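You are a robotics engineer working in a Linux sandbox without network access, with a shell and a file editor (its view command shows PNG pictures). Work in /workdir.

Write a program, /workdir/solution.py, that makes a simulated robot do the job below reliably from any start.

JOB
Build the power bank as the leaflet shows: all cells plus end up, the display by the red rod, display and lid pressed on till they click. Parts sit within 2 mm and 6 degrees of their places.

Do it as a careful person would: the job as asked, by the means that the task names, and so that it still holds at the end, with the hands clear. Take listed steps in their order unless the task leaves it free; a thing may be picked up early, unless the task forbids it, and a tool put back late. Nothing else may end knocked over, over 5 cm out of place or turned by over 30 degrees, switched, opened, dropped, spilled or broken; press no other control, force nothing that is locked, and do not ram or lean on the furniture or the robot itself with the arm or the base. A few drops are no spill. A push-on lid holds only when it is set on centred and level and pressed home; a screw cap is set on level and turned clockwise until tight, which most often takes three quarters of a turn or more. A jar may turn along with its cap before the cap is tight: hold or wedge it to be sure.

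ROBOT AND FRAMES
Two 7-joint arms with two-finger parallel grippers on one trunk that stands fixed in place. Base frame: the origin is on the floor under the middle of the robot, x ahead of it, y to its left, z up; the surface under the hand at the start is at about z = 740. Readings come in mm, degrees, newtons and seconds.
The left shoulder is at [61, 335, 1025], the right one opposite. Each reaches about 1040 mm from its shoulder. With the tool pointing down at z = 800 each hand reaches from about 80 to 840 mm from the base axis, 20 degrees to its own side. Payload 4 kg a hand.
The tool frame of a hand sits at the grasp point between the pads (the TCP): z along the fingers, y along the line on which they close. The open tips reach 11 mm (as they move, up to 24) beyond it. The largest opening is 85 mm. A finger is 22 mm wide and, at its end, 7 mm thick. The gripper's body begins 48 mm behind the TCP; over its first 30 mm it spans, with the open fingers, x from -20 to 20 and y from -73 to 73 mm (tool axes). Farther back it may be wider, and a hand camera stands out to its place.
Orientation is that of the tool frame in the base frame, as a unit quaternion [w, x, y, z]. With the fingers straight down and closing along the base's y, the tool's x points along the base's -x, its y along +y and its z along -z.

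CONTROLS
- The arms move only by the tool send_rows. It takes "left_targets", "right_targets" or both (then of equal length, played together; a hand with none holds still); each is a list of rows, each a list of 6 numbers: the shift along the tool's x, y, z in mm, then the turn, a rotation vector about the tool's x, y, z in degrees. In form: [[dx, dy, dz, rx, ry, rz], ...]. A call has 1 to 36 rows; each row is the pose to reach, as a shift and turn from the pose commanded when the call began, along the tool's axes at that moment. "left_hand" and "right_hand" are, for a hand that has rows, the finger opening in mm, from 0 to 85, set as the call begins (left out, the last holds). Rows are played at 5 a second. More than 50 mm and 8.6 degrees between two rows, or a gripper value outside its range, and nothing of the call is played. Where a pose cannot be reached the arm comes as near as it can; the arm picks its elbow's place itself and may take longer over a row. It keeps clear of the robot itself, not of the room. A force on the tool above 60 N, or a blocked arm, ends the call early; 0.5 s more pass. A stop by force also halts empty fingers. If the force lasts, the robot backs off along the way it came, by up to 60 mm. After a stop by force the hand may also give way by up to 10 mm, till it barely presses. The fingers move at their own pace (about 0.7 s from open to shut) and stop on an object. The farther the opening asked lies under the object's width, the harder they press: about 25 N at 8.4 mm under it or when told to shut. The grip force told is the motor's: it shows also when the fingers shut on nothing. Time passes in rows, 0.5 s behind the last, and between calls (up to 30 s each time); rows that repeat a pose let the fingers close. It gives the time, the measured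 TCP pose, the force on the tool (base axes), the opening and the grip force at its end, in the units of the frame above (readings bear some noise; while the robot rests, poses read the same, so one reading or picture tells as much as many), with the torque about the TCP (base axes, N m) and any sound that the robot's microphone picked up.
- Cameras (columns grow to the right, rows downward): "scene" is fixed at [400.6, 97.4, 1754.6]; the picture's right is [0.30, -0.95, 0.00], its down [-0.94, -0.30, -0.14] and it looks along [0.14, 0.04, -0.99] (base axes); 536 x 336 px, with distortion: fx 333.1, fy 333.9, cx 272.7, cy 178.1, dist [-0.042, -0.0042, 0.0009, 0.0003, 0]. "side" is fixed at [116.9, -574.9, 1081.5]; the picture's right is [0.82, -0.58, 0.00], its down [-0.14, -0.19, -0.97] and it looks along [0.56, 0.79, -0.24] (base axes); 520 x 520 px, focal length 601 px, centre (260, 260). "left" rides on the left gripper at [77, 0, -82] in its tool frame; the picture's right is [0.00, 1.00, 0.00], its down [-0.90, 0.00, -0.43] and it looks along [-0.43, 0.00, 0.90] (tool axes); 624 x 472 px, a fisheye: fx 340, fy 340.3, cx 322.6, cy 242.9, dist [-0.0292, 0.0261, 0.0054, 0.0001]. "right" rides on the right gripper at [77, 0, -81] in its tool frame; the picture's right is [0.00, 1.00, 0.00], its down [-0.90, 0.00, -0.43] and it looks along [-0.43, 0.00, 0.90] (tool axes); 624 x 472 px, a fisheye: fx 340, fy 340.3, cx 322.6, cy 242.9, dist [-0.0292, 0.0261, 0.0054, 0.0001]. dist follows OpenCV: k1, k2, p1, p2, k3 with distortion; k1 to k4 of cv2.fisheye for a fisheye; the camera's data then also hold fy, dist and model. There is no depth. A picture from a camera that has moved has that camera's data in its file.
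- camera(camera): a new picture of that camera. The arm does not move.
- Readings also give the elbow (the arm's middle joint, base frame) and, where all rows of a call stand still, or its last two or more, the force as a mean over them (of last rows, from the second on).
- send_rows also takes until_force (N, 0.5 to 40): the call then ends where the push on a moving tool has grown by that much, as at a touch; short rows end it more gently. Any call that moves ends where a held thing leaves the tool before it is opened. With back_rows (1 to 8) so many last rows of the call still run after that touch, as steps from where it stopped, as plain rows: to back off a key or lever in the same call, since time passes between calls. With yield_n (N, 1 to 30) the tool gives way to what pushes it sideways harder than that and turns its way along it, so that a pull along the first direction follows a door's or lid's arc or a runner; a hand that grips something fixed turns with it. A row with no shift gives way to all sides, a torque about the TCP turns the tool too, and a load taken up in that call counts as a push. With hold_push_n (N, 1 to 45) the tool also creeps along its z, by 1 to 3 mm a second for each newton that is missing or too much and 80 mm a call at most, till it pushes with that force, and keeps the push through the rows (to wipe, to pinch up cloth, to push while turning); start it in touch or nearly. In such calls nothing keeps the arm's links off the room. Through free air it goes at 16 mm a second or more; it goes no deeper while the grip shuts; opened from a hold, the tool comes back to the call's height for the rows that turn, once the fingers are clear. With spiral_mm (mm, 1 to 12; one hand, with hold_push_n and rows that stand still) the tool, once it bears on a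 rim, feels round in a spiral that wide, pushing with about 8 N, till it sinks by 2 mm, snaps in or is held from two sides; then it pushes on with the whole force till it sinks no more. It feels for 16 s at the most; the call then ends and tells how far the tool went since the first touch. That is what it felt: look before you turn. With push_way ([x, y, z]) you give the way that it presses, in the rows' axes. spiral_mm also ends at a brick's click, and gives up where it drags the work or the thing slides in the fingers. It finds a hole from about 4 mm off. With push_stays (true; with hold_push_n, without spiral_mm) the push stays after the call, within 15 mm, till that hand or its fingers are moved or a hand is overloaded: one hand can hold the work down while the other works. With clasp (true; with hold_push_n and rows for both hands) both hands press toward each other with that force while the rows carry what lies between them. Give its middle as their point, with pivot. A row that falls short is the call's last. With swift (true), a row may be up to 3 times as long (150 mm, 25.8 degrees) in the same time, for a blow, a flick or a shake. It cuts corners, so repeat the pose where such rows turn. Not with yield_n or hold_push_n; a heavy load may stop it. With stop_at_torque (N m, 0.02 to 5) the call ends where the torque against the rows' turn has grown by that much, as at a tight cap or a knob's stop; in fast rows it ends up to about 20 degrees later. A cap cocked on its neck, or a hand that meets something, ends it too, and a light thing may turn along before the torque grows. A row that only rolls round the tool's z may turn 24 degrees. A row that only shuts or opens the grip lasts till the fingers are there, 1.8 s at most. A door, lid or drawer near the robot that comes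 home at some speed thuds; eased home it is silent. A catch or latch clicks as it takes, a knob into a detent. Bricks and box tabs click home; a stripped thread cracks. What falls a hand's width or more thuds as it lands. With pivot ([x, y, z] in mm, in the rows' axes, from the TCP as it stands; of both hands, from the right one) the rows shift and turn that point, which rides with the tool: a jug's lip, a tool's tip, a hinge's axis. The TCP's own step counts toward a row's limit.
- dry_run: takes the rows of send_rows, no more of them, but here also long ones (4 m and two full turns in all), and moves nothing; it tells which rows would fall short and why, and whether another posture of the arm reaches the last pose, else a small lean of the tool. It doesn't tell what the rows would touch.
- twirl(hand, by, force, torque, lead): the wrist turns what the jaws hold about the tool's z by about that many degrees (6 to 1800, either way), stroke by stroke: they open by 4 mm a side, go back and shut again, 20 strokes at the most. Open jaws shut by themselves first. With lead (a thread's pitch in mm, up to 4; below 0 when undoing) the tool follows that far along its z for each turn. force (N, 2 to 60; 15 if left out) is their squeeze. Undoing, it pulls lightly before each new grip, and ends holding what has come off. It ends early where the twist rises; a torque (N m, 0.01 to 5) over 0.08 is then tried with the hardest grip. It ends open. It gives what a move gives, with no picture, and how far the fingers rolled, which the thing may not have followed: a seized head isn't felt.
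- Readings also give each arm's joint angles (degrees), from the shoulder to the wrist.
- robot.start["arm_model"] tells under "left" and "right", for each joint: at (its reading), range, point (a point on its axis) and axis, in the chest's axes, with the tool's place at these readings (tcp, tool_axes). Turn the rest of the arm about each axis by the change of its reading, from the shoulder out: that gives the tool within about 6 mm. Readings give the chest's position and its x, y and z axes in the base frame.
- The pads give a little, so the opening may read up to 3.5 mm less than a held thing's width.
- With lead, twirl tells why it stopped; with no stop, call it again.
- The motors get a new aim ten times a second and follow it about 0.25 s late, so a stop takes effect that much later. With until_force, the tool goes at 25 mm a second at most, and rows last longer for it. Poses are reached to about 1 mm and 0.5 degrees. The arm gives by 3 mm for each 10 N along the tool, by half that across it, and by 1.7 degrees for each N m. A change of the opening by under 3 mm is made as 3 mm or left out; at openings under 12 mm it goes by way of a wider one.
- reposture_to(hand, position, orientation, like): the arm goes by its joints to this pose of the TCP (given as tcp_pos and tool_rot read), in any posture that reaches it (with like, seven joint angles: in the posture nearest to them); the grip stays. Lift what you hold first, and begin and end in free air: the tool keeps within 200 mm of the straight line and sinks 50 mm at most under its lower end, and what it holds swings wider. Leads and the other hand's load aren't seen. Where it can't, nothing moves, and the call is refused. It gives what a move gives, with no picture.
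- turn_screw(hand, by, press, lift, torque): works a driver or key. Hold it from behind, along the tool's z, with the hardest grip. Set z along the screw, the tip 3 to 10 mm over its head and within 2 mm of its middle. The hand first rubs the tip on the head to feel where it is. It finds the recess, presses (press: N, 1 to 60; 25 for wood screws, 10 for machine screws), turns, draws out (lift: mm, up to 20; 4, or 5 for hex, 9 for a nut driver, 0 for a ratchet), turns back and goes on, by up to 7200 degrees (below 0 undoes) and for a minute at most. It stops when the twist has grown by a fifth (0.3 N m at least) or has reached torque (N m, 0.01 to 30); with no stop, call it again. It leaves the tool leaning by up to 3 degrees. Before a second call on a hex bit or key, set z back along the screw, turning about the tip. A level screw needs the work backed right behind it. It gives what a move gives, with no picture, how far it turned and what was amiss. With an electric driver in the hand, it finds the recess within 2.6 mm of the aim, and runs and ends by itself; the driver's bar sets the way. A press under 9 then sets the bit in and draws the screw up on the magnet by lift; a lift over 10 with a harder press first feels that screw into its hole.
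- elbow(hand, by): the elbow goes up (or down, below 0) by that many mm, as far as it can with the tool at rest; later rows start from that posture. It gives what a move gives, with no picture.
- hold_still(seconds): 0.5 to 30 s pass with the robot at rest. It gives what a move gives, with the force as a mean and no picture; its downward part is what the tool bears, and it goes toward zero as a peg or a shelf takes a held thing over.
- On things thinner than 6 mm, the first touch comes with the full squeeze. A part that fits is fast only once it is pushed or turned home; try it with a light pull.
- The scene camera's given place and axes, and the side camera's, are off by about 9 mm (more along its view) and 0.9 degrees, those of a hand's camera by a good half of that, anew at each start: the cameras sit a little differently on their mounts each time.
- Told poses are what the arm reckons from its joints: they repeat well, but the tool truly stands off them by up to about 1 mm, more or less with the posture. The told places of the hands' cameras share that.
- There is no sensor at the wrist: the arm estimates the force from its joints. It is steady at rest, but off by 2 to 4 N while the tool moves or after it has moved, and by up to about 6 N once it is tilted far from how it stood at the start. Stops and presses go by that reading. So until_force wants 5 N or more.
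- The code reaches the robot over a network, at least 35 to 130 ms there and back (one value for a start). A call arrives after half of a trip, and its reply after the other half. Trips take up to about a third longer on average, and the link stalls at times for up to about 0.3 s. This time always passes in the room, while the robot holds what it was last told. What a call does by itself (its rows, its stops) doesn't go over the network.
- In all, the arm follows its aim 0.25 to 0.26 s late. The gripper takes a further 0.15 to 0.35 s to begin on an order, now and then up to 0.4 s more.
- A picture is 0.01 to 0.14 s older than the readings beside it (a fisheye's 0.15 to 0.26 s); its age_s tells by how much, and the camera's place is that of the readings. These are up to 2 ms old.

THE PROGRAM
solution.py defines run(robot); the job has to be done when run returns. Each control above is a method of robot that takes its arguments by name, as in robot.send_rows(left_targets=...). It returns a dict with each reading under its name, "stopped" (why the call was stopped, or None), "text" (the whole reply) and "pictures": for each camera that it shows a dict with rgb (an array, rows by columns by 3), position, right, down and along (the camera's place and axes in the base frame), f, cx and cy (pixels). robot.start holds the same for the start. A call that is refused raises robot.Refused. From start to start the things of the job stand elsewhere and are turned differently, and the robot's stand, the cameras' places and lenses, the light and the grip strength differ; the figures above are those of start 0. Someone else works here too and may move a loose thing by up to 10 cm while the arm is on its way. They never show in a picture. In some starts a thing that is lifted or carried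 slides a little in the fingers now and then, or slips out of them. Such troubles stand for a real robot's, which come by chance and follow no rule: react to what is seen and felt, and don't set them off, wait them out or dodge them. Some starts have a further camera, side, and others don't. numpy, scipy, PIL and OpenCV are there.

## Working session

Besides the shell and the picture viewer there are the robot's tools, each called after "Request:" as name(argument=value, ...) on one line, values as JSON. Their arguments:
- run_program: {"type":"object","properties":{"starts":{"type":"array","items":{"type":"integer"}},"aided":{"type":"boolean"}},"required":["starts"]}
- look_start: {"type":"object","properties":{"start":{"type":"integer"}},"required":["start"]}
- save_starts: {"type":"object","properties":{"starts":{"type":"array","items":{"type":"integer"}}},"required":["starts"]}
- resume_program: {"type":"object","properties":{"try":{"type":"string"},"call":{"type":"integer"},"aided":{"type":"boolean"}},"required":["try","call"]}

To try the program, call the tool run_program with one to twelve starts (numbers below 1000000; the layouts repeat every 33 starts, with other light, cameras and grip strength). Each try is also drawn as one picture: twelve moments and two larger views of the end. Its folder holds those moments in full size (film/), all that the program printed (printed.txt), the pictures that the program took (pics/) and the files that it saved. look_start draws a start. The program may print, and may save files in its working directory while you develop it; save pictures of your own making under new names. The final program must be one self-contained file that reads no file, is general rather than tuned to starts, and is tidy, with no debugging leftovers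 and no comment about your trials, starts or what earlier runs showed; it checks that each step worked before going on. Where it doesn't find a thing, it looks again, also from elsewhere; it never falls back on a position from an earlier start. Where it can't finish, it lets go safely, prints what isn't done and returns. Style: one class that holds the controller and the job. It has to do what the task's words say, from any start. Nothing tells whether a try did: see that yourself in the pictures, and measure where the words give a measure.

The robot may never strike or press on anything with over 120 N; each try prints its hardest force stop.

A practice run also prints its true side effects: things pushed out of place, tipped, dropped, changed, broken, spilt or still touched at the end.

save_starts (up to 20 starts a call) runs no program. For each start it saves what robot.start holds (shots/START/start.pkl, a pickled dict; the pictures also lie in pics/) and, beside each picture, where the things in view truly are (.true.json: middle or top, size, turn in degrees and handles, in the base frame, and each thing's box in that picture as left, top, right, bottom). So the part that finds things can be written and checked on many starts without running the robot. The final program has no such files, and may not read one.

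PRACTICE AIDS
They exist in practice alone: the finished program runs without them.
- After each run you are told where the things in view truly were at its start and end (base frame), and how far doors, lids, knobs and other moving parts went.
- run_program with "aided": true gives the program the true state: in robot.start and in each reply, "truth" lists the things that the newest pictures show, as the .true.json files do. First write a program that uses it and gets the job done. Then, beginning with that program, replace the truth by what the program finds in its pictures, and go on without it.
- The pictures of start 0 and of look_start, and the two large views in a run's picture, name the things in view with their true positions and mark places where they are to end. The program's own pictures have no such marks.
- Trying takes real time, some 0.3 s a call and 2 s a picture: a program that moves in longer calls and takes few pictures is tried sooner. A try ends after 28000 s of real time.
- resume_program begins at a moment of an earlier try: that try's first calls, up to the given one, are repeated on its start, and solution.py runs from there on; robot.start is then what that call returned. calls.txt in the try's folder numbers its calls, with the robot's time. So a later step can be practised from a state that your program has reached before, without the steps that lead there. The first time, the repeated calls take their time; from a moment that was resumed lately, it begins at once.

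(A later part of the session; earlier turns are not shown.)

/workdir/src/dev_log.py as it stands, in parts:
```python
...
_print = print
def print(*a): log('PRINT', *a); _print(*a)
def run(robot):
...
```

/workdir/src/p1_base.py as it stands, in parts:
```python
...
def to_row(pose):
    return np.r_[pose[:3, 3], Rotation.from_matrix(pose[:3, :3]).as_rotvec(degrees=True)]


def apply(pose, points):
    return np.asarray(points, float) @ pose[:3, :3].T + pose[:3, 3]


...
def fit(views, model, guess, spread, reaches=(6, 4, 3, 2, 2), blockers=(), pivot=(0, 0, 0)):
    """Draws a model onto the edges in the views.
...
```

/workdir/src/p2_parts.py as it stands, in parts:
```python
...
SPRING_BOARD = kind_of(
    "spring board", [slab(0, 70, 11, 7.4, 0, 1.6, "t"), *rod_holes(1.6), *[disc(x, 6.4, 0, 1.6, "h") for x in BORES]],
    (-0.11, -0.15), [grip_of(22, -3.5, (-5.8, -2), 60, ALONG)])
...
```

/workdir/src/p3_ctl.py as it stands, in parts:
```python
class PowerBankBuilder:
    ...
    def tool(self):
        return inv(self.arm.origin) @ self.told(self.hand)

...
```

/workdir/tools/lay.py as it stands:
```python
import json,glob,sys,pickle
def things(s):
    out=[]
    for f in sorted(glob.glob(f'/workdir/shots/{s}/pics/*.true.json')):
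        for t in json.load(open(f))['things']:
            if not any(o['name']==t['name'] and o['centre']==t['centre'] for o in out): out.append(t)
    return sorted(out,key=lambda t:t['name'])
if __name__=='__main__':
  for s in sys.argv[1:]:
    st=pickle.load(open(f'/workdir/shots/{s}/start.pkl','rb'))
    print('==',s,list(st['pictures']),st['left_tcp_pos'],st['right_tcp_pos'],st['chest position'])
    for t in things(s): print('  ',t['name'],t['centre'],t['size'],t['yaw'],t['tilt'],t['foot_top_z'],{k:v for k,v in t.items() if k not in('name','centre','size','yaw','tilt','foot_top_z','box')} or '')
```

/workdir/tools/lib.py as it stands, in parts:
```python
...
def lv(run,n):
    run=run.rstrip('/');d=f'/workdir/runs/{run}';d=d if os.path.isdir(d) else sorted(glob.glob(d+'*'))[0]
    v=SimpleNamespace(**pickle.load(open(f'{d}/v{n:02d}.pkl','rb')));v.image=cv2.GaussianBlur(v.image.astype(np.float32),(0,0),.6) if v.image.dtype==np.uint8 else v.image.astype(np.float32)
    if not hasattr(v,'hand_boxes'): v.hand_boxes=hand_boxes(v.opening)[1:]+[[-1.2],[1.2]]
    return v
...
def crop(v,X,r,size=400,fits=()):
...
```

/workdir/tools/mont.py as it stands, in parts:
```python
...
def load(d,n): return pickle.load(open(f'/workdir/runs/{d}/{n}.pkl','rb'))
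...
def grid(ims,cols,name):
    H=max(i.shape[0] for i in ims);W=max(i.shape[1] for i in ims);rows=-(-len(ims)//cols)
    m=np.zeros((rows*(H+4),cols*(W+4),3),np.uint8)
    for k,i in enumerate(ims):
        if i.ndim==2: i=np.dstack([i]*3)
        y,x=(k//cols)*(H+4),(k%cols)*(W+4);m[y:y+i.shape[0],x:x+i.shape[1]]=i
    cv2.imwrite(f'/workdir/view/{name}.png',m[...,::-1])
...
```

Request:
run_program(starts=[3,6,7,9,10,12,13,15,24,26], aided=true)

```text
start 3: the program ran to its end; ended at 473 s after 210 calls; force stops 0; side effects: none; picture: runs/020_start3/film.png
truly, at the start (base frame, mm): green spring board middle [680.0, -85.0, 755.0], turned -90.0 degrees; tall grey cell holder middle [640.0, 345.0, 755.0], turned -90.0 degrees; purple cell middle [440.0, -71.0, 772.0], turned 81.0 degrees; purple cell middle [510.0, -85.0, 778.0], turned -90.0 degrees; purple cell middle [510.0, -140.0, 778.0], turned -90.0 degrees; purple cell middle [568.0, -1.0, 778.0], turned 71.0 degrees; purple cell middle [565.0, -85.0, 778.0], turned -90.0 degrees; purple cell middle [565.0, -140.0, 778.0], turned -90.0 degrees; white cell holder middle [586.0, 433.0, 752.0], turned 92.0 degrees; blue control board middle [623.0, -85.0, 760.0], turned -90.0 degrees; orange button middle [750.0, -192.0, 751.0], turned 34.0 degrees; aluminium sleeve middle [698.0, 280.0, 790.0], turned 106.0 degrees; charge display middle [733.0, -115.0, 750.0], turned -90.0 degrees; black port lid middle [493.0, 450.0, 750.0], turned 130.0 degrees; black end cap middle [570.0, 130.0, 795.0], turned -90.0 degrees; green job board middle [625.0, 130.0, 759.0], turned -90.0 degrees
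truly, at the end (base frame, mm): green spring board middle [680.0, -85.0, 755.0], turned -90.0 degrees; tall grey cell holder middle [640.0, 345.0, 755.0], turned -90.0 degrees; purple cell middle [440.0, -71.0, 772.0], turned 81.0 degrees; purple cell middle [510.0, -85.0, 778.0], turned -90.0 degrees; purple cell middle [510.0, -140.0, 778.0], turned -90.0 degrees; purple cell middle [568.0, -1.0, 778.0], turned 71.0 degrees; purple cell middle [565.0, -85.0, 778.0], turned -90.0 degrees; purple cell middle [565.0, -140.0, 778.0], turned -90.0 degrees; white cell holder middle [586.0, 433.0, 752.0], turned 92.0 degrees; blue control board middle [623.0, -85.0, 760.0], turned -90.0 degrees; orange button middle [750.0, -192.0, 751.0], turned 34.0 degrees; aluminium sleeve middle [698.0, 280.0, 790.0], turned 106.0 degrees; charge display middle [733.0, -115.0, 750.0], turned -90.0 degrees; black port lid middle [493.0, 450.0, 750.0], turned 130.0 degrees; white usb lead middle [487.0, 603.0, 742.0]; white wide usb plug middle [466.0, 698.0, 744.0], turned 0.0 degrees
Setback: the spring board does not lie where it was seen
Setback: the spring board does not lie where it was seen
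Setback: the spring board does not lie where it was seen
Setback: there is no way to take the spring board
Not fitted: spring board
Not fitted: grey holder
Not fitted: cell
Not fitted: cell
Not fitted: cell
Not fitted: cell
Not fitted: cell
Not fitted: cell
Not fitted: white holder
Not fitted: control board
Not fitted: display
Not fitted: button
Not fitted: sleeve
Not fitted: lid

start 6: the program ran to its end; ended at 472 s after 210 calls; force stops 0; side effects: none; picture: runs/020_start6/film.png
truly, at the start (base frame, mm): green spring board middle [680.0, -85.0, 755.0], turned -90.0 degrees; tall grey cell holder middle [719.0, 274.0, 755.0], turned 44.0 degrees; purple cell middle [519.0, -9.0, 778.0], turned 46.0 degrees; purple cell middle [519.0, -119.0, 778.0], turned -67.0 degrees; purple cell middle [424.0, -201.0, 772.0], turned 88.0 degrees; purple cell middle [565.0, -30.0, 778.0], turned -90.0 degrees; purple cell middle [565.0, -85.0, 778.0], turned -90.0 degrees; purple cell middle [565.0, -140.0, 778.0], turned -90.0 degrees; white cell holder middle [580.0, 345.0, 752.0], turned -90.0 degrees; blue control board middle [613.0, 38.0, 753.0], turned 93.0 degrees; orange button middle [751.0, 99.0, 751.0], turned 64.0 degrees; aluminium sleeve middle [761.0, 391.0, 790.0], turned 17.0 degrees; charge display middle [733.0, -115.0, 750.0], turned -90.0 degrees; black port lid middle [474.0, 354.0, 750.0], turned 24.0 degrees; black end cap middle [570.0, 130.0, 795.0], turned -90.0 degrees; green job board middle [625.0, 130.0, 759.0], turned -90.0 degrees
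truly, at the end (base frame, mm): green spring board middle [680.0, -85.0, 755.0], turned -90.0 degrees; tall grey cell holder middle [719.0, 274.0, 755.0], turned 44.0 degrees; purple cell middle [519.0, -9.0, 778.0], turned 46.0 degrees; purple cell middle [519.0, -119.0, 778.0], turned -67.0 degrees; purple cell middle [424.0, -201.0, 772.0], turned 88.0 degrees; purple cell middle [565.0, -30.0, 778.0], turned -90.0 degrees; purple cell middle [565.0, -85.0, 778.0], turned -90.0 degrees; purple cell middle [565.0, -140.0, 778.0], turned -90.0 degrees; white cell holder middle [580.0, 345.0, 752.0], turned -90.0 degrees; blue control board middle [613.0, 38.0, 753.0], turned 93.0 degrees; orange button middle [751.0, 99.0, 751.0], turned 64.0 degrees; aluminium sleeve middle [761.0, 391.0, 790.0], turned 17.0 degrees; charge display middle [733.0, -115.0, 750.0], turned -90.0 degrees; black port lid middle [474.0, 354.0, 750.0], turned 24.0 degrees; white usb lead middle [487.0, 603.0, 742.0]; white wide usb plug middle [466.0, 697.0, 744.0], turned 0.0 degrees
Setback: the spring board does not lie where it was seen
Setback: the spring board does not lie where it was seen
Setback: the spring board does not lie where it was seen
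Setback: there is no way to take the spring board
Not fitted: spring board
Not fitted: grey holder
Not fitted: cell
Not fitted: cell
Not fitted: cell
Not fitted: cell
Not fitted: cell
Not fitted: cell
Not fitted: white holder
Not fitted: control board
Not fitted: display
Not fitted: button
Not fitted: sleeve
Not fitted: lid

start 7: the program ran to its end; ended at 470 s after 210 calls; force stops 0; side effects: none; picture: runs/020_start7/film.png
truly, at the start (base frame, mm): green spring board middle [730.0, -85.0, 755.0], turned -90.0 degrees; tall grey cell holder middle [690.0, 345.0, 755.0], turned -90.0 degrees; purple cell middle [576.0, 3.0, 778.0], turned 99.0 degrees; purple cell middle [560.0, -85.0, 778.0], turned -90.0 degrees; purple cell middle [560.0, -140.0, 778.0], turned -90.0 degrees; purple cell middle [615.0, -30.0, 778.0], turned -90.0 degrees; purple cell middle [615.0, -85.0, 778.0], turned -90.0 degrees; purple cell middle [615.0, -140.0, 778.0], turned -90.0 degrees; white cell holder middle [630.0, 345.0, 752.0], turned -90.0 degrees; blue control board middle [736.0, 76.0, 753.0], turned 52.0 degrees; orange button middle [676.0, -229.0, 745.0], turned -138.0 degrees; aluminium sleeve middle [679.0, 235.0, 790.0], turned -1.0 degrees; charge display middle [813.0, -144.0, 750.0], turned 5.0 degrees; black port lid middle [521.0, 404.0, 750.0], turned 21.0 degrees; black end cap middle [620.0, 130.0, 795.0], turned -90.0 degrees; green job board middle [675.0, 130.0, 759.0], turned -90.0 degrees
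truly, at the end (base frame, mm): green spring board middle [730.0, -85.0, 755.0], turned -90.0 degrees; tall grey cell holder middle [690.0, 345.0, 755.0], turned -90.0 degrees; purple cell middle [576.0, 3.0, 778.0], turned 99.0 degrees; purple cell middle [560.0, -85.0, 778.0], turned -90.0 degrees; purple cell middle [560.0, -140.0, 778.0], turned -90.0 degrees; purple cell middle [615.0, -30.0, 778.0], turned -90.0 degrees; purple cell middle [615.0, -85.0, 778.0], turned -90.0 degrees; purple cell middle [615.0, -140.0, 778.0], turned -90.0 degrees; white cell holder middle [630.0, 345.0, 752.0], turned -90.0 degrees; blue control board middle [736.0, 76.0, 753.0], turned 52.0 degrees; orange button middle [676.0, -229.0, 745.0], turned -138.0 degrees; aluminium sleeve middle [679.0, 235.0, 790.0], turned -1.0 degrees; charge display middle [813.0, -144.0, 750.0], turned 5.0 degrees; black port lid middle [521.0, 404.0, 750.0], turned 21.0 degrees; white usb lead middle [537.0, 603.0, 742.0]; white wide usb plug middle [516.0, 698.0, 744.0], turned 0.0 degrees
Setback: the spring board does not lie where it was seen
Setback: the spring board does not lie where it was seen
Setback: the spring board does not lie where it was seen
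Setback: there is no way to take the spring board
Not fitted: spring board
Not fitted: grey holder
Not fitted: cell
Not fitted: cell
Not fitted: cell
Not fitted: cell
Not fitted: cell
Not fitted: cell
Not fitted: white holder
Not fitted: control board
Not fitted: display
Not fitted: button
Not fitted: sleeve
Not fitted: lid

start 9: the program ran to its end; ended at 304 s after 140 calls; force stops 0; side effects: none; picture: runs/020_start9/film.png
truly, at the start (base frame, mm): green spring board middle [730.0, -35.0, 755.0], turned -90.0 degrees; tall grey cell holder middle [693.0, 281.0, 755.0], turned -102.0 degrees; purple cell middle [576.0, 73.0, 778.0], turned 142.0 degrees; purple cell middle [560.0, -35.0, 778.0], turned -90.0 degrees; purple cell middle [567.0, -116.0, 778.0], turned -97.0 degrees; purple cell middle [615.0, 20.0, 778.0], turned -90.0 degrees; purple cell middle [615.0, -35.0, 778.0], turned -90.0 degrees; purple cell middle [615.0, -90.0, 778.0], turned -90.0 degrees; white cell holder middle [630.0, 395.0, 752.0], turned -90.0 degrees; blue control board middle [659.0, -171.0, 751.0], turned -16.0 degrees; orange button middle [680.0, 120.0, 751.0], turned 23.0 degrees; aluminium sleeve middle [732.0, 439.0, 790.0], turned 28.0 degrees; charge display middle [783.0, -65.0, 750.0], turned -90.0 degrees; black port lid middle [527.0, 444.0, 750.0], turned -74.0 degrees; black end cap middle [620.0, 180.0, 795.0], turned -90.0 degrees; green job board middle [675.0, 180.0, 759.0], turned -90.0 degrees
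truly, at the end (base frame, mm): green spring board middle [647.0, 214.0, 758.0], turned 84.0 degrees; tall grey cell holder middle [693.0, 281.0, 755.0], turned -102.0 degrees; purple cell middle [576.0, 73.0, 778.0], turned 142.0 degrees; purple cell middle [560.0, -35.0, 778.0], turned -90.0 degrees; purple cell middle [567.0, -116.0, 778.0], turned -97.0 degrees; purple cell middle [615.0, 20.0, 778.0], turned -90.0 degrees; purple cell middle [615.0, -35.0, 778.0], turned -90.0 degrees; purple cell middle [615.0, -90.0, 778.0], turned -90.0 degrees; white cell holder middle [630.0, 395.0, 752.0], turned -90.0 degrees; blue control board middle [659.0, -171.0, 751.0], turned -16.0 degrees; orange button middle [680.0, 120.0, 751.0], turned 23.0 degrees; aluminium sleeve middle [732.0, 439.0, 790.0], turned 28.0 degrees; charge display middle [783.0, -65.0, 750.0], turned -90.0 degrees; black port lid middle [527.0, 444.0, 750.0], turned -74.0 degrees; white usb lead middle [537.0, 653.0, 742.0]; black end cap middle [620.0, 180.0, 795.0], turned -90.0 degrees
Setback: the spring board slipped out of the fingers
Setback: there is no way to take the spring board
Setback: there is no way to take the spring board
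Setback: there is no way to take the spring board
Not fitted: spring board
Not fitted: grey holder
Not fitted: cell
Not fitted: cell
Not fitted: cell
Not fitted: cell
Not fitted: cell
Not fitted: cell
Not fitted: white holder
Not fitted: control board
Not fitted: display
Not fitted: button
Not fitted: sleeve
Not fitted: lid

start 10: the program ran to its end; ended at 456 s after 271 calls; force stops 0; side effects: none; picture: runs/020_start10/film.png
truly, at the start (base frame, mm): green spring board middle [680.0, -85.0, 755.0], turned -90.0 degrees; tall grey cell holder middle [755.0, 283.0, 755.0], turned 106.0 degrees; purple cell middle [447.0, -94.0, 772.0], turned 162.0 degrees; purple cell middle [517.0, -64.0, 778.0], turned 7.0 degrees; purple cell middle [510.0, -140.0, 778.0], turned -90.0 degrees; purple cell middle [565.0, -30.0, 778.0], turned -90.0 degrees; purple cell middle [565.0, -85.0, 778.0], turned -90.0 degrees; purple cell middle [565.0, -140.0, 778.0], turned -90.0 degrees; white cell holder middle [580.0, 345.0, 752.0], turned -90.0 degrees; blue control board middle [633.0, 99.0, 753.0], turned 73.0 degrees; orange button middle [612.0, -228.0, 745.0], turned -134.0 degrees; aluminium sleeve middle [618.0, 235.0, 790.0], turned -1.0 degrees; charge display middle [755.0, -131.0, 750.0], turned 44.0 degrees; black port lid middle [459.0, 401.0, 750.0], turned 137.0 degrees; black end cap middle [570.0, 130.0, 795.0], turned -90.0 degrees; green job board middle [625.0, 130.0, 759.0], turned -90.0 degrees
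truly, at the end (base frame, mm): green spring board middle [570.0, 130.0, 763.0], turned -90.0 degrees; tall grey cell holder middle [571.0, 131.0, 771.0], turned -90.0 degrees; purple cell middle [571.0, 79.0, 798.0], turned 163.0 degrees; purple cell middle [571.0, 120.0, 798.0], turned 7.0 degrees; purple cell middle [571.0, 100.0, 798.0], turned -90.0 degrees; purple cell middle [571.0, 182.0, 798.0], turned -90.0 degrees; purple cell middle [571.0, 141.0, 798.0], turned -90.0 degrees; purple cell middle [571.0, 162.0, 798.0], turned -90.0 degrees; white cell holder middle [571.0, 131.0, 827.0], turned -90.0 degrees; blue control board middle [670.0, 390.0, 753.0], turned -45.0 degrees; orange button middle [612.0, -228.0, 745.0], turned -134.0 degrees; aluminium sleeve middle [618.0, 235.0, 790.0], turned -1.0 degrees; charge display middle [755.0, -131.0, 750.0], turned 44.0 degrees; black port lid middle [459.0, 401.0, 750.0], turned 137.0 degrees; blue usb lead middle [563.0, 628.0, 742.0]; white usb lead middle [487.0, 603.0, 742.0]
Setback: the left arm fell short
RuntimeError: the left arm fell short

start 12: the program ran to its end; ended at 819 s after 462 calls; force stops 0; side effects: none; picture: runs/020_start12/film.png
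truly, at the start (base frame, mm): green spring board middle [730.0, -35.0, 755.0], turned -90.0 degrees; tall grey cell holder middle [697.0, 436.0, 755.0], turned 66.0 degrees; purple cell middle [490.0, 56.0, 772.0], turned 75.0 degrees; purple cell middle [581.0, -10.0, 778.0], turned -36.0 degrees; purple cell middle [530.0, -66.0, 778.0], turned 80.0 degrees; purple cell middle [615.0, 20.0, 778.0], turned -90.0 degrees; purple cell middle [615.0, -35.0, 778.0], turned -90.0 degrees; purple cell middle [615.0, -90.0, 778.0], turned -90.0 degrees; white cell holder middle [630.0, 395.0, 752.0], turned -90.0 degrees; blue control board middle [688.0, 150.0, 753.0], turned -95.0 degrees; orange button middle [716.0, 167.0, 751.0], turned -130.0 degrees; aluminium sleeve middle [776.0, 337.0, 790.0], turned 94.0 degrees; charge display middle [783.0, -65.0, 750.0], turned -90.0 degrees; black port lid middle [582.0, 495.0, 750.0], turned 93.0 degrees; black end cap middle [620.0, 180.0, 795.0], turned -90.0 degrees; green job board middle [675.0, 180.0, 759.0], turned -90.0 degrees
truly, at the end (base frame, mm): green spring board middle [620.0, 180.0, 763.0], turned -90.0 degrees; tall grey cell holder middle [621.0, 180.0, 771.0], turned -90.0 degrees; purple cell middle [621.0, 128.0, 798.0], turned 75.0 degrees; purple cell middle [621.0, 170.0, 798.0], turned -36.0 degrees; purple cell middle [621.0, 148.0, 798.0], turned 80.0 degrees; purple cell middle [621.0, 211.0, 798.0], turned -90.0 degrees; purple cell middle [621.0, 190.0, 798.0], turned -105.0 degrees; purple cell middle [620.0, 232.0, 798.0], turned -90.0 degrees; white cell holder middle [621.0, 180.0, 827.0], turned -90.0 degrees; blue control board middle [621.0, 180.0, 839.0], turned -90.0 degrees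; orange button middle [621.0, 168.0, 844.0], turned -130.0 degrees; aluminium sleeve middle [621.0, 181.0, 801.0], turned -90.0 degrees; charge display middle [621.0, 138.0, 842.0], turned -90.0 degrees; black port lid middle [620.0, 180.0, 843.0], turned -90.0 degrees; white usb lead middle [537.0, 653.0, 742.0]; black end cap middle [620.0, 180.0, 795.0], turned -90.0 degrees
Setback: the fingers missed the display
Setback: the display does not lie where it was seen

start 13: the program ran to its end; ended at 238 s after 119 calls; force stops 0; side effects: pb springs is still touched; picture: runs/020_start13/film.png
truly, at the start (base frame, mm): green spring board middle [730.0, -135.0, 755.0], turned -90.0 degrees; tall grey cell holder middle [690.0, 295.0, 755.0], turned -90.0 degrees; purple cell middle [491.0, -121.0, 772.0], turned 47.0 degrees; purple cell middle [560.0, -135.0, 778.0], turned -90.0 degrees; purple cell middle [545.0, -223.0, 778.0], turned 161.0 degrees; purple cell middle [601.0, -100.0, 778.0], turned 11.0 degrees; purple cell middle [615.0, -135.0, 778.0], turned -90.0 degrees; purple cell middle [615.0, -190.0, 778.0], turned -90.0 degrees; white cell holder middle [625.0, 236.0, 752.0], turned -115.0 degrees; blue control board middle [811.0, -61.0, 753.0], turned -92.0 degrees; orange button middle [640.0, -230.0, 751.0], turned 7.0 degrees; aluminium sleeve middle [778.0, 370.0, 790.0], turned 51.0 degrees; charge display middle [768.0, -190.0, 750.0], turned -118.0 degrees; black port lid middle [533.0, 387.0, 750.0], turned 47.0 degrees; black end cap middle [620.0, 80.0, 795.0], turned -90.0 degrees; green job board middle [675.0, 80.0, 759.0], turned -90.0 degrees
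truly, at the end (base frame, mm): green spring board middle [548.0, 51.0, 896.0], turned -90.0 degrees; tall grey cell holder middle [690.0, 295.0, 755.0], turned -90.0 degrees; purple cell middle [491.0, -121.0, 772.0], turned 47.0 degrees; purple cell middle [560.0, -135.0, 778.0], turned -90.0 degrees; purple cell middle [545.0, -223.0, 778.0], turned 161.0 degrees; purple cell middle [601.0, -100.0, 778.0], turned 11.0 degrees; purple cell middle [615.0, -135.0, 778.0], turned -90.0 degrees; purple cell middle [615.0, -190.0, 778.0], turned -90.0 degrees; white cell holder middle [625.0, 236.0, 752.0], turned -115.0 degrees; blue control board middle [811.0, -61.0, 753.0], turned -92.0 degrees; orange button middle [640.0, -230.0, 751.0], turned 7.0 degrees; aluminium sleeve middle [778.0, 370.0, 790.0], turned 51.0 degrees; charge display middle [768.0, -190.0, 750.0], turned -118.0 degrees; black port lid middle [533.0, 387.0, 750.0], turned 47.0 degrees; black end cap middle [620.0, 80.0, 795.0], turned -90.0 degrees; green job board middle [675.0, 80.0, 759.0], turned -90.0 degrees
Setback: the spring board does not lie where it was seen
Setback: the spring board does not show between the fingers
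RuntimeError: the spring board does not show between the fingers

start 15: the program ran to its end; ended at 592 s after 256 calls; force stops 0; side effects: none; picture: runs/020_start15/film.png
truly, at the start (base frame, mm): green spring board middle [680.0, -135.0, 755.0], turned -90.0 degrees; tall grey cell holder middle [640.0, 295.0, 755.0], turned -90.0 degrees; purple cell middle [456.0, -99.0, 772.0], turned -106.0 degrees; purple cell middle [510.0, -135.0, 778.0], turned -90.0 degrees; purple cell middle [528.0, -202.0, 778.0], turned 105.0 degrees; purple cell middle [565.0, -80.0, 778.0], turned -90.0 degrees; purple cell middle [565.0, -135.0, 778.0], turned -90.0 degrees; purple cell middle [565.0, -190.0, 778.0], turned -90.0 degrees; white cell holder middle [580.0, 295.0, 752.0], turned -90.0 degrees; blue control board middle [674.0, 72.0, 753.0], turned -100.0 degrees; orange button middle [686.0, -39.0, 751.0], turned 42.0 degrees; aluminium sleeve middle [767.0, 366.0, 790.0], turned -48.0 degrees; charge display middle [752.0, -171.0, 750.0], turned 8.0 degrees; black port lid middle [518.0, 362.0, 750.0], turned -76.0 degrees; black end cap middle [570.0, 80.0, 795.0], turned -90.0 degrees; green job board middle [625.0, 80.0, 759.0], turned -90.0 degrees
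truly, at the end (base frame, mm): green spring board middle [680.0, -135.0, 755.0], turned -90.0 degrees; tall grey cell holder middle [640.0, 295.0, 755.0], turned -90.0 degrees; purple cell middle [456.0, -99.0, 772.0], turned -106.0 degrees; purple cell middle [510.0, -135.0, 778.0], turned -90.0 degrees; purple cell middle [528.0, -202.0, 778.0], turned 105.0 degrees; purple cell middle [565.0, -80.0, 778.0], turned -90.0 degrees; purple cell middle [565.0, -135.0, 778.0], turned -90.0 degrees; purple cell middle [565.0, -190.0, 778.0], turned -90.0 degrees; white cell holder middle [580.0, 295.0, 752.0], turned -90.0 degrees; blue control board middle [674.0, 72.0, 753.0], turned -100.0 degrees; orange button middle [686.0, -39.0, 751.0], turned 42.0 degrees; aluminium sleeve middle [767.0, 366.0, 790.0], turned -48.0 degrees; charge display middle [752.0, -171.0, 750.0], turned 8.0 degrees; black port lid middle [518.0, 362.0, 750.0], turned -76.0 degrees; white usb lead middle [487.0, 553.0, 742.0]; white wide usb plug middle [466.0, 647.0, 744.0], turned 0.0 degrees
Setback: the spring board does not lie where it was seen
Setback: the spring board does not lie where it was seen
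Setback: there is no way to take the spring board
Setback: there is no way to take the spring board
Not fitted: spring board
Not fitted: grey holder
Not fitted: cell
Not fitted: cell
Not fitted: cell
Not fitted: cell
Not fitted: cell
Not fitted: cell
Not fitted: white holder
Not fitted: control board
Not fitted: display
Not fitted: button
Not fitted: sleeve
Not fitted: lid

start 24: the program ran to its end; ended at 493 s after 221 calls; force stops 0; side effects: none; picture: runs/020_start24/film.png
truly, at the start (base frame, mm): green spring board middle [730.0, -85.0, 755.0], turned -90.0 degrees; tall grey cell holder middle [703.0, 301.0, 755.0], turned 81.0 degrees; purple cell middle [521.0, -9.0, 778.0], turned 113.0 degrees; purple cell middle [536.0, -59.0, 778.0], turned 136.0 degrees; purple cell middle [572.0, -163.0, 778.0], turned -33.0 degrees; purple cell middle [615.0, -30.0, 778.0], turned -90.0 degrees; purple cell middle [615.0, -85.0, 778.0], turned -90.0 degrees; purple cell middle [615.0, -140.0, 778.0], turned -90.0 degrees; white cell holder middle [630.0, 345.0, 752.0], turned -90.0 degrees; blue control board middle [670.0, -53.0, 760.0], turned 95.0 degrees; orange button middle [793.0, 11.0, 751.0], turned -98.0 degrees; aluminium sleeve middle [760.0, 345.0, 790.0], turned -90.0 degrees; charge display middle [817.0, -119.0, 750.0], turned -10.0 degrees; black port lid middle [561.0, 339.0, 750.0], turned -102.0 degrees; black end cap middle [620.0, 130.0, 795.0], turned -90.0 degrees; green job board middle [675.0, 130.0, 759.0], turned -90.0 degrees
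truly, at the end (base frame, mm): green spring board middle [676.0, 209.0, 757.0], turned -86.0 degrees; tall grey cell holder middle [703.0, 301.0, 755.0], turned 81.0 degrees; purple cell middle [521.0, -9.0, 778.0], turned 113.0 degrees; purple cell middle [536.0, -59.0, 778.0], turned 136.0 degrees; purple cell middle [572.0, -163.0, 778.0], turned -33.0 degrees; purple cell middle [615.0, -30.0, 778.0], turned -90.0 degrees; purple cell middle [615.0, -85.0, 778.0], turned -90.0 degrees; purple cell middle [615.0, -140.0, 778.0], turned -90.0 degrees; white cell holder middle [630.0, 345.0, 752.0], turned -90.0 degrees; blue control board middle [670.0, -53.0, 760.0], turned 95.0 degrees; orange button middle [793.0, 11.0, 751.0], turned -98.0 degrees; aluminium sleeve middle [760.0, 345.0, 790.0], turned -90.0 degrees; charge display middle [817.0, -119.0, 750.0], turned -10.0 degrees; black port lid middle [561.0, 339.0, 750.0], turned -102.0 degrees; white usb lead middle [537.0, 603.0, 742.0]; white wide usb plug middle [516.0, 698.0, 744.0], turned 0.0 degrees
Setback: the spring board does not lie where it was seen
Setback: the spring board does not lie where it was seen
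Setback: the spring board slipped out of the fingers
Setback: there is no way to take the spring board
Not fitted: spring board
Not fitted: grey holder
Not fitted: cell
Not fitted: cell
Not fitted: cell
Not fitted: cell
Not fitted: cell
Not fitted: cell
Not fitted: white holder
Not fitted: control board
Not fitted: display
Not fitted: button
Not fitted: sleeve
Not fitted: lid

start 26: the program ran to its end; ended at 747 s after 419 calls; force stops 0; side effects: none; picture: runs/020_start26/film.png
truly, at the start (base frame, mm): green spring board middle [730.0, -35.0, 755.0], turned -90.0 degrees; tall grey cell holder middle [690.0, 395.0, 755.0], turned -90.0 degrees; purple cell middle [498.0, -44.0, 772.0], turned 12.0 degrees; purple cell middle [551.0, -55.0, 778.0], turned -150.0 degrees; purple cell middle [560.0, -90.0, 778.0], turned -90.0 degrees; purple cell middle [615.0, 20.0, 778.0], turned -90.0 degrees; purple cell middle [615.0, -35.0, 778.0], turned -90.0 degrees; purple cell middle [615.0, -90.0, 778.0], turned -90.0 degrees; white cell holder middle [630.0, 395.0, 752.0], turned -90.0 degrees; blue control board middle [724.0, -166.0, 751.0], turned 175.0 degrees; orange button middle [662.0, 152.0, 751.0], turned -45.0 degrees; aluminium sleeve middle [783.0, 486.0, 790.0], turned -85.0 degrees; charge display middle [792.0, -77.0, 750.0], turned -21.0 degrees; black port lid middle [532.0, 441.0, 750.0], turned 83.0 degrees; black end cap middle [620.0, 180.0, 795.0], turned -90.0 degrees; green job board middle [675.0, 180.0, 759.0], turned -90.0 degrees
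truly, at the end (base frame, mm): green spring board middle [620.0, 180.0, 763.0], turned -90.0 degrees; tall grey cell holder middle [620.0, 180.0, 771.0], turned -90.0 degrees; purple cell middle [620.0, 169.0, 798.0], turned 12.0 degrees; purple cell middle [621.0, 190.0, 798.0], turned -150.0 degrees; purple cell middle [621.0, 211.0, 798.0], turned -90.0 degrees; purple cell middle [620.0, 232.0, 798.0], turned -90.0 degrees; purple cell middle [620.0, 127.0, 798.0], turned -90.0 degrees; purple cell middle [621.0, 148.0, 798.0], turned -90.0 degrees; white cell holder middle [621.0, 180.0, 827.0], turned -90.0 degrees; blue control board middle [620.0, 180.0, 839.0], turned -90.0 degrees; orange button middle [620.0, 168.0, 844.0], turned 46.0 degrees; aluminium sleeve middle [717.0, 180.0, 790.0], turned 90.0 degrees; charge display middle [620.0, 138.0, 842.0], turned -90.0 degrees; black port lid middle [532.0, 441.0, 750.0], turned 83.0 degrees; white usb lead middle [537.0, 653.0, 742.0]; black end cap middle [620.0, 180.0, 795.0], turned -90.0 degrees
Setback: the sleeve does not lie where it was seen
Setback: there is no way to take the sleeve
Setback: there is no way to take the sleeve
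Setback: there is no way to take the sleeve
Not fitted: sleeve
Not fitted: lid
```

```bash
cd /workdir; sed -i "s/^def print(\*a): log('PRINT', \*a); _print(\*a)/def print(*a): log('PRINT', *a)/" src/dev_log.py; for s in 3 15; do awk '/^STOCK/,/^PRINT/' runs/020_start$s/log.txt | grep -E "spring|PRINT" | head -6| cut -c1-150; done; for s in 9 24; do echo == $s; grep -B9 -A3 "slipped" runs/020_start$s/log.txt | grep -v "      T" | cut -c1-250; done
```

```text
    spring board True [215.2  110.4   -3.04   0.09  -0.05  -0.01] sc 0.67 st 0.08 m 1.26
PLAN 0 spring board call 61 ('spring board', 'right', (0, 0, 0, 0), 0, 'gap 13.4', 'direct') 0s
      T spring board [214.39 110.23  -0.66] 0.0 0
    fit spring board sc 0.38 n 454 pose [215.42 110.1  -10.45   0.38  -0.     0.  ] d [ 0.22 -0.3   0.05  0.   -0.    0.29]
    fit spring board sc 0.63 n 454 pose [214.75 110.1   -3.44   0.08  -0.09   0.01] d [-0.45 -0.3   0.06  0.01 -0.09 -0.01]
PRINT Setback: the spring board does not lie where it was seen
    spring board True [215.02 110.21  -3.38  -0.01   0.01  -0.03] sc 0.68 st 0.03 m 1.34
PLAN 0 spring board call 61 ('spring board', 'right', (0, 0, 0, 0), 0, 'gap 29.6', 'direct') 0s
      T spring board [214.77 110.45  -1.16] 0.0 0
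    fit spring board sc 0.42 n 454 pose [215.88 110.04 -10.47   0.08  -0.01   0.  ] d [ 0.86 -0.17  0.03  0.   -0.01  0.08]
    fit spring board sc 0.57 n 454 pose [214.8  110.25  -3.52   0.01  -0.04  -0.01] d [-0.23  0.05 -0.02 -0.01 -0.04  0.01]
PRINT Setback: the spring board does not lie where it was seen
== 9
    fit spring board sc 0.51 n 373 pose [  0.3  -30.49  91.76  -0.1   -3.36   0.  ] d [ 0.52 -0.16 -1.32 -0.03 -3.37  0.01]
    fit spring board sc 0.44 n 397 pose [  0.4  -30.58  89.44  -0.22  -0.96  -0.01] d [ 0.62 -0.25 -1.13 -0.04 -0.98 -0.11]
    fit spring board sc 0.43 n 410 pose [  0.41 -30.53  88.35  -0.16   0.06   0.01] d [ 0.63 -0.19  0.28 -0.02  0.04 -0.05]
    fit spring board sc 0.38 n 410 pose [  0.25 -30.5   86.33  -0.17   1.04   0.01] d [ 0.47 -0.17  0.76 -0.02  1.02 -0.06]
    fit spring board sc 0.37 n 414 pose [  0.19 -30.18  85.03   0.2    1.74   0.06] d [0.41 0.15 1.95 0.02 1.72 0.31]
  HAND spring board [ 0.52 -0.16 -1.32 -0.03 -3.37  0.01]
    fit jig sc 0.73 n 304 pose [-0.04 -0.26 -0.01  0.05 -0.03  0.03] d [-0.04 -0.26 -0.01  0.03 -0.03  0.05]
  mv l call 76 t 151 [   7.93   -0.36  117.64 -179.78] e [-0.22 -0.05  0.57]    F [1.0, 0.3, 1.0] o 22.0  load [ 0.04 -0.24 92.36 -0.12 -0.13  0.09]
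  mv l call 77 t 156 [   8.03   -0.36   58.64 -179.8 ] e [  8.01  -0.04 -24.41] 6 STOP  F [0.2, -0.3, 1.6] o 0.0  load None
PRINT Setback: the spring board slipped out of the fingers
  mv l call 78 t 158 [   8.33   -0.16   58.64 -179.8 ] e [-0.29  0.2  -0.09]    F [0.3, -0.2, 1.5] o 9.9  load None
  view 22 t 166
== 24
    fit spring board sc 0.41 n 392 pose [ -0.46 -30.89  92.78   0.2    0.3    0.04] d [ 0.12 -0.03 -0.26 -0.01  0.19  0.02]
    fit spring board sc 0.39 n 405 pose [ -0.42 -30.88  92.18   0.22   0.81   0.05] d [ 0.16 -0.02  1.64 -0.01  0.7   0.04]
    fit spring board sc 0.35 n 406 pose [ -0.42 -30.88  90.57   0.24   1.79   0.07] d [ 0.15 -0.02  2.53  0.01  1.68  0.07]
    fit spring board sc 0.29 n 406 pose [ -0.3  -30.72  88.83   0.13   1.29   0.08] d [ 0.27  0.14  3.3   0.02  1.18 -0.05]
    fit spring board sc 0.30 n 411 pose [ -0.03 -31.22  83.56   0.42   0.86   0.03] d [ 0.55 -0.36  0.52 -0.03  0.75  0.24]
  HAND spring board [ 0.12 -0.03 -0.26 -0.01  0.19  0.02]
    fit jig sc 0.73 n 292 pose [-0.09 -0.16 -0.06  0.07 -0.04  0.01] d [-0.09 -0.16 -0.06  0.01 -0.04  0.07]
  mv r call 138 t 290 [   6.43    0.35  116.1  -179.59] e [-0.25  0.56 -0.07]    F [-0.2, -0.9, 0.2] o 22.1  load [ 0.17  0.38 92.94  0.18 -0.04 -0.03]
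  mv r call 139 t 294 [   6.33   -0.35   81.2  -179.59] e [ 12.67  -0.13 -48.78] 6 STOP  F [0.5, -0.8, 0.1] o 0.0  load None
PRINT Setback: the spring board slipped out of the fingers
  mv r call 140 t 295 [   6.33   -0.15   81.1  -179.59] e [-0.03  0.2   0.1 ]    F [-0.6, -0.4, -0.3] o 9.9  load None
  mv r call 142 t 297 [   6.43   -0.45  132.3  -179.57] e [-0.03  0.3  -0.09]    F [-0.3, -1.1, -0.8] o 9.9  load None
  view 40 t 302
```

```bash
cd /workdir; echo == 13; grep -B16 -m1 "does not show" runs/020_start13/log.txt | cut -c1-180; echo == 10; grep -B8 -m1 "fell short" runs/020_start10/log.txt | cut -c1-220; grep "^PLAN 9" runs/020_start10/log.txt; echo == 26; awk '/^PLAN 12/,0' runs/020_start26/log.txt | grep -E "PLAN|PRINT|fit sleeve|T sleeve|^    sleeve" | cut -c1-170 | head -24; echo == 12;  grep -B9 -m1 "missed" runs/020_start12/log.txt | cut -c1-180
```

```text
== 13
  view 32 t 228
    fit spring board sc 0.35 n 350 pose [ 0.68 -0.12 20.63 -0.39 -0.95  0.39] d [-0.01 -0.03 -0.18 -0.01 -0.63 -0.27]
    fit spring board sc 0.35 n 358 pose [ 1.39 -0.06 18.61 -0.3   0.34  0.4 ] d [ 0.69  0.04  0.3   0.01  0.67 -0.19]
    fit spring board sc 0.29 n 372 pose [ 0.64 -0.12 16.49 -0.43  0.74  0.38] d [-0.05 -0.03  0.68 -0.01  1.07 -0.32]
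    fit spring board sc 0.33 n 377 pose [ 0.6  -0.26 14.05 -0.12  0.73  0.35] d [-0.09 -0.17  0.74 -0.04  1.05 -0.01]
    fit spring board sc 0.28 n 383 pose [ 0.24 -0.06 12.46  0.06  0.87  0.41] d [-0.45  0.04  1.66  0.02  1.2   0.17]
  HAND spring board [-0.01 -0.03 -0.18 -0.01 -0.63 -0.27]
  LOWER spring board (-1, (0, 0)) False
  mv r call 113 t 233 [  6.18   0.67 133.95 179.78] e [ 0.45 -0.7  -0.14] 15   F [0.7, -1.1, -2.2] o 22.0  load [  0.42   0.66 107.54  -0.31  -0.83   0.36]
  view 33 t 235
      T spring board [ 30.35  30.1  125.45] 0.0 43
    fit spring board sc 0.20 n 350 pose [ 0.11 29.23 92.86  0.21 -0.2  -0.17] d [-0.04 -0.06  0.04 -0.01 -0.14  0.09]
    fit spring board sc 0.20 n 356 pose [ 0.92 29.29 90.34  0.02 -0.53 -0.15] d [ 0.78  0.01  0.01  0.01 -0.47 -0.1 ]
    fit spring board sc 0.22 n 372 pose [ 0.36 29.17 87.48 -0.04 -0.14 -0.18] d [ 0.22 -0.11 -0.34 -0.03 -0.07 -0.16]
    fit spring board sc 0.22 n 375 pose [-0.01 29.3  85.42 -0.13 -0.58 -0.15] d [-0.16  0.02  0.1   0.01 -0.52 -0.25]
    fit spring board sc 0.21 n 379 pose [-0.04 29.28 82.98  0.04 -0.08 -0.15] d [-0.18 -0.    0.16  0.   -0.02 -0.08]
PRINT Setback: the spring board does not show between the fingers
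== 10
    fit control board sc 0.38 n 306 pose [-259.55  100.29   99.49   44.91   -1.71    0.08] d [ 0.43 -0.15  3.29 -0.06 -1.51 -0.01]
  HAND control board [0.06 0.14 0.26 0.1  0.19 0.07]
  mv l call 262 t 438 [-303.08   56.87  134.82   45.09] e [ 0.43 -0.07 -0.21]    F [1.1, 0.5, -1.5] o 6.9  load [-260.05  100.19  106.33   45.03    0.11    0.15]
  mv l call 263 t 443 [-302.88   56.47   27.82   45.23] e [-0.03  0.36  0.05] 9   F [0.8, 2.7, 2.6] o 6.9  load [-259.9    99.86   -0.65   45.12    0.09    0.11]
  mv l call 264 t 444 [-302.98   56.87   18.12   45.09] e [ 1.04  0.01 -0.72] 6   F [-0.1, 0.5, 3.8] o 6.9  load [-259.95  100.19  -10.37   45.03    0.11    0.15]
  mv l call 265 t 446 [-303.18   56.37   16.72   45.21] e [-0.3   0.21 -0.08]    F [0.8, 0.4, 1.1] o 16.8  load None
PLAN 9 control board call 267 ('control board', 'left', (0, 0, 0, 0), 0, 'gap 38.1', 'direct') 0s
  mv l call 268 t 453 [-292.99   67.27  130.62  141.57] e [12.22 -1.4   0.03]    F [1.2, 2.4, 1.2] o 85.1  load None
PRINT Setback: the left arm fell short
PLAN 9 control board call 249 ('control board', 'left', (0, 11, -45, 180), 0, 'gap 4.9', ('detour', array([-260. ,  100. ,  -10.5,   45. ,    0. ,    0. ]))) 2s
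PLAN 9 control board call 267 ('control board', 'left', (0, 0, 0, 0), 0, 'gap 38.1', 'direct') 0s
== 26
PLAN 12 sleeve call 333 ('sleeve', 'left', (0, 0, 0, 0), -8, 'gap 66.3', ('detour', array([  0. , 100. , -10.5,   0. ,   0. ,   0. ]))) 0s
    fit sleeve sc 0.54 n 688 pose [-306.29  162.45  -10.88    5.2    -0.16    0.19] d [-0.43  0.09 -0.38  0.19 -0.16 -0.03]
      T sleeve [-306.44  164.19   35.61] 5.0 8
    fit sleeve sc 0.38 n 440 pose [-306.39  167.66  -10.13 -175.34    0.27   -5.02] d [-0.03 -1.32  0.55 -0.92 -0.08 -0.41]
      T sleeve [ -0.24 102.19 151.61] 180.0 1
    fit sleeve sc 0.42 n 437 pose [  0.57 104.43 106.75  -0.2   -0.66   2.53] d [ 0.01 -0.25  0.53 -0.21  0.06 -0.02]
    fit sleeve sc 0.41 n 439 pose [  0.35 104.25 106.52  -0.2   -0.51   2.41] d [-0.18 -0.32  2.82 -0.33  0.2  -0.02]
    fit sleeve sc 0.43 n 452 pose [  0.81 103.03 101.61  -0.26  -0.64   1.18] d [ 0.25 -1.66  0.46 -1.56  0.07 -0.08]
    fit sleeve sc 0.46 n 453 pose [  1.08 101.73 101.07  -0.26  -0.98   0.29] d [ 0.55 -2.86  2.48 -2.45 -0.26 -0.06]
    fit sleeve sc 0.34 n 483 pose [  0.16 104.43  97.7   -0.5   -0.25   2.57] d [-0.39 -0.2   1.49 -0.17  0.46 -0.34]
PLAN 12 sleeve call 353 ('sleeve', 'left', (0, 0, 0, 0), 0, 'gap 29.5', 'direct') 0s
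      T sleeve [-0.22 97.19 33.61] 180.0 0
    fit sleeve sc 0.36 n 600 pose [  1.73  97.57 -10.75   0.02  -0.03  -0.78] d [ 1.73 -2.43 -0.25 -0.78 -0.03  0.02]
PRINT Setback: the sleeve does not lie where it was seen
    sleeve False [ 3.04 74.46  4.89  0.05 -0.05 88.31] sc 0.43 st 0.02 m 0.94
PLAN 12 sleeve call 409 None 0s
PRINT Setback: there is no way to take the sleeve
PLAN 12 sleeve call 412 None 0s
PRINT Setback: there is no way to take the sleeve
PLAN 12 sleeve call 415 None 0s
PRINT Setback: there is no way to take the sleeve
PRINT Not fitted: sleeve
PRINT Not fitted: lid
== 12
  SEATED control board True
PLAN 10 display call 287 ('display', 'right', (1, 0, -15, 180), 0, 'gap 55.9', ('detour', array([ 90. , 100. , -10.5,  45. ,   0. ,   0. ]))) 0s
  mv l call 288 t 505 [-236.51 -291.32  242.99   89.97] e [-0.6   1.28  0.3 ]    F [1.2, 0.8, 0.6] o 84.8  load None
  view 62 t 510
    fit display sc 0.63 n 225 pose [244.81 163.57 -10.51  -0.77   0.    -0.01] d [-0.1   0.38 -0.01 -0.01  0.   -0.8 ]
    fit display sc 0.57 n 226 pose [245.22 163.57 -10.49 179.3   -0.     0.01] d [-0.31 -0.38  0.01  0.01 -0.   -0.74]
  mv r call 292 t 512 [244.53 157.57 132.17  89.5 ] e [ 0.12 -0.2   0.1 ]    F [-0.2, -2.4, -0.7] o 44.8  load None
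  mv r call 293 t 517 [244.43 157.67  17.27  89.62] e [ 0.23 -0.3   0.06] 9   F [0.5, -1.7, 0.4] o 44.8  load None
  mv r call 294 t 518 [244.63 157.57  16.97  89.61] e [ 0.06 -0.1   0.32]    F [0.3, -1.8, 0.5] o 0.0  load None
PRINT Setback: the fingers missed the display
```

```bash
cd /workdir; for s in 9 24 13; do echo == $s; grep -E "view|T spring|HAND|PLAN|mv" runs/020_start$s/log.txt | awk '/^PLAN/{p=""} {p=p"\n"$0} /STOP/{print p; exit}' | cut -c1-170; done; cd tools; cat > t.py <<'E'
from lib import *
ims=[]
for s,n in ((9,21),(24,39),(13,31)):
    v=lv(f'020_start{s}',n);P=v.tool@v.load[1]
    f=fit([v],SPRING_BOARD.model,P,(1,.3,1.5,.5,1.5,.5),(4,3,3,2,2));print(f.score,to_row(inv(P)@f.pose))
    ims.append(crop(v,apply(P,(0,10,0)),190,620,[f]))
grid(ims,3,'a')
E
python3 t.py
```

```text
== 9

PLAN 0 spring board call 61 ('spring board', 'left', (0, 0, -15, 0), 0, 'gap 38.5', 'direct') 0s
  view 19 t 132
      T spring board [215.36 110.19  -1.06] 0.0 0
  mv l call 66 t 134 [164.86 109.75 132.74   0.15] e [-0.1   0.18 -0.19]    F [1.2, 0.4, -0.8] o 36.3  load None
  mv l call 67 t 139 [165.16 109.85  19.84   0.15] e [ 0.36  0.08 -0.54] 9   F [1.2, 0.8, 2.3] o 36.3  load None
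  mv l call 68 t 140 [164.66 110.25  20.74  -0.06] e [ 0.22 -0.33 -1.55]    F [0.8, 1.2, 2.7] o 22.0  load None
  view 20 t 141
  HAND spring board [-0.47  0.25 -0.04  0.03 -0.07 -0.31]
  view 21 t 150
      T spring board [-41.54 -29.99  90.94] 180.0 7
  HAND spring board [ 0.52 -0.16 -1.32 -0.03 -3.37  0.01]
  mv l call 76 t 151 [   7.93   -0.36  117.64 -179.78] e [-0.22 -0.05  0.57]    F [1.0, 0.3, 1.0] o 22.0  load [ 0.04 -0.24 92.36 -0.12 -0.13  0.09]
  mv l call 77 t 156 [   8.03   -0.36   58.64 -179.8 ] e [  8.01  -0.04 -24.41] 6 STOP  F [0.2, -0.3, 1.6] o 0.0  load None
== 24

PLAN 0 spring board call 124 ('spring board', 'right', (0, 0, -15, 0), 0, 'gap 16.6', 'direct') 0s
  view 37 t 274
  mv r call 129 t 276 [ 262.12  110.05  132.6  -179.99] e [ 1.02 -0.17 -0.1 ]    F [0.2, -1.0, 0.3] o 35.9  load None
  mv r call 130 t 281 [ 262.92  110.15   18.4  -179.98] e [-0.06 -0.07  0.83] 9   F [0.2, -0.5, 1.1] o 35.6  load None
  mv r call 131 t 283 [ 263.12  109.75   19.5  -179.99] e [ 0.03 -0.47 -0.28]    F [1.1, -0.5, 0.9] o 22.1  load None
  view 38 t 284
  HAND spring board [-0.17  0.12  0.19  0.01  0.07 -0.25]
  view 39 t 289
      T spring board [-41.27 -31.05  94.9 ] 0.0 3
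  HAND spring board [ 0.12 -0.03 -0.26 -0.01  0.19  0.02]
  mv r call 138 t 290 [   6.43    0.35  116.1  -179.59] e [-0.25  0.56 -0.07]    F [-0.2, -0.9, 0.2] o 22.1  load [ 0.17  0.38 92.94  0.18 -0.04 -0.03]
  mv r call 139 t 294 [   6.33   -0.35   81.2  -179.59] e [ 12.67  -0.13 -48.78] 6 STOP  F [0.5, -0.8, 0.1] o 0.0  load None
== 13

PLAN 0 spring board call 92 ('spring board', 'right', (0, 0, -15, 0), 0, 'gap 34.4', 'direct') 0s
  view 28 t 203
  mv r call 97 t 204 [179.37 110.15 132.15 179.7 ] e [-0.09 -0.07  0.06]    F [-1.2, -0.1, 0.2] o 36.5  load None
  mv r call 98 t 209 [179.27 109.65  19.25 179.7 ] e [ 0.02 -0.57  0.03] 9   F [1.7, -0.5, 0.8] o 36.5  load None
  mv r call 99 t 210 [179.37 109.65  19.45 179.7 ] e [-0.03 -0.57 -0.19]    F [1.6, -0.6, 1.0] o 22.0  load None
  view 29 t 212
  HAND spring board [ 0.29  0.15  0.25  0.02 -0.19  0.36]
  view 30 t 216
      T spring board [ 42.41 -29.89  95.45] 0.0 4
  HAND spring board [ 0.15 -0.19  0.07 -0.02 -0.75  0.28]
  mv r call 106 t 218 [  6.68  -0.33 115.55 179.62] e [-0.39 -0.28 -0.16]    F [-0.1, -0.7, -0.6] o 22.0  load [ 0.4  -0.42 93.02  0.32 -0.02 -0.21]
  mv r call 107 t 224 [  5.48   0.07  47.15 179.45] e [  5.41   0.1  -16.08] 6 STOP  F [0.0, 0.4, 1.2] o 22.0  load [-0.74 -0.01 24.61  0.16 -0.18 -0.23]
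0.5083771455954591 [ 0.51 -0.15 -1.34  0.   -3.34  0.01]
0.40805596274294387 [ 0.12 -0.04 -0.24 -0.01  0.16  0.01]
0.27909632313442356 [ 0.2   0.1   0.17 -0.01 -1.28  0.13]
```

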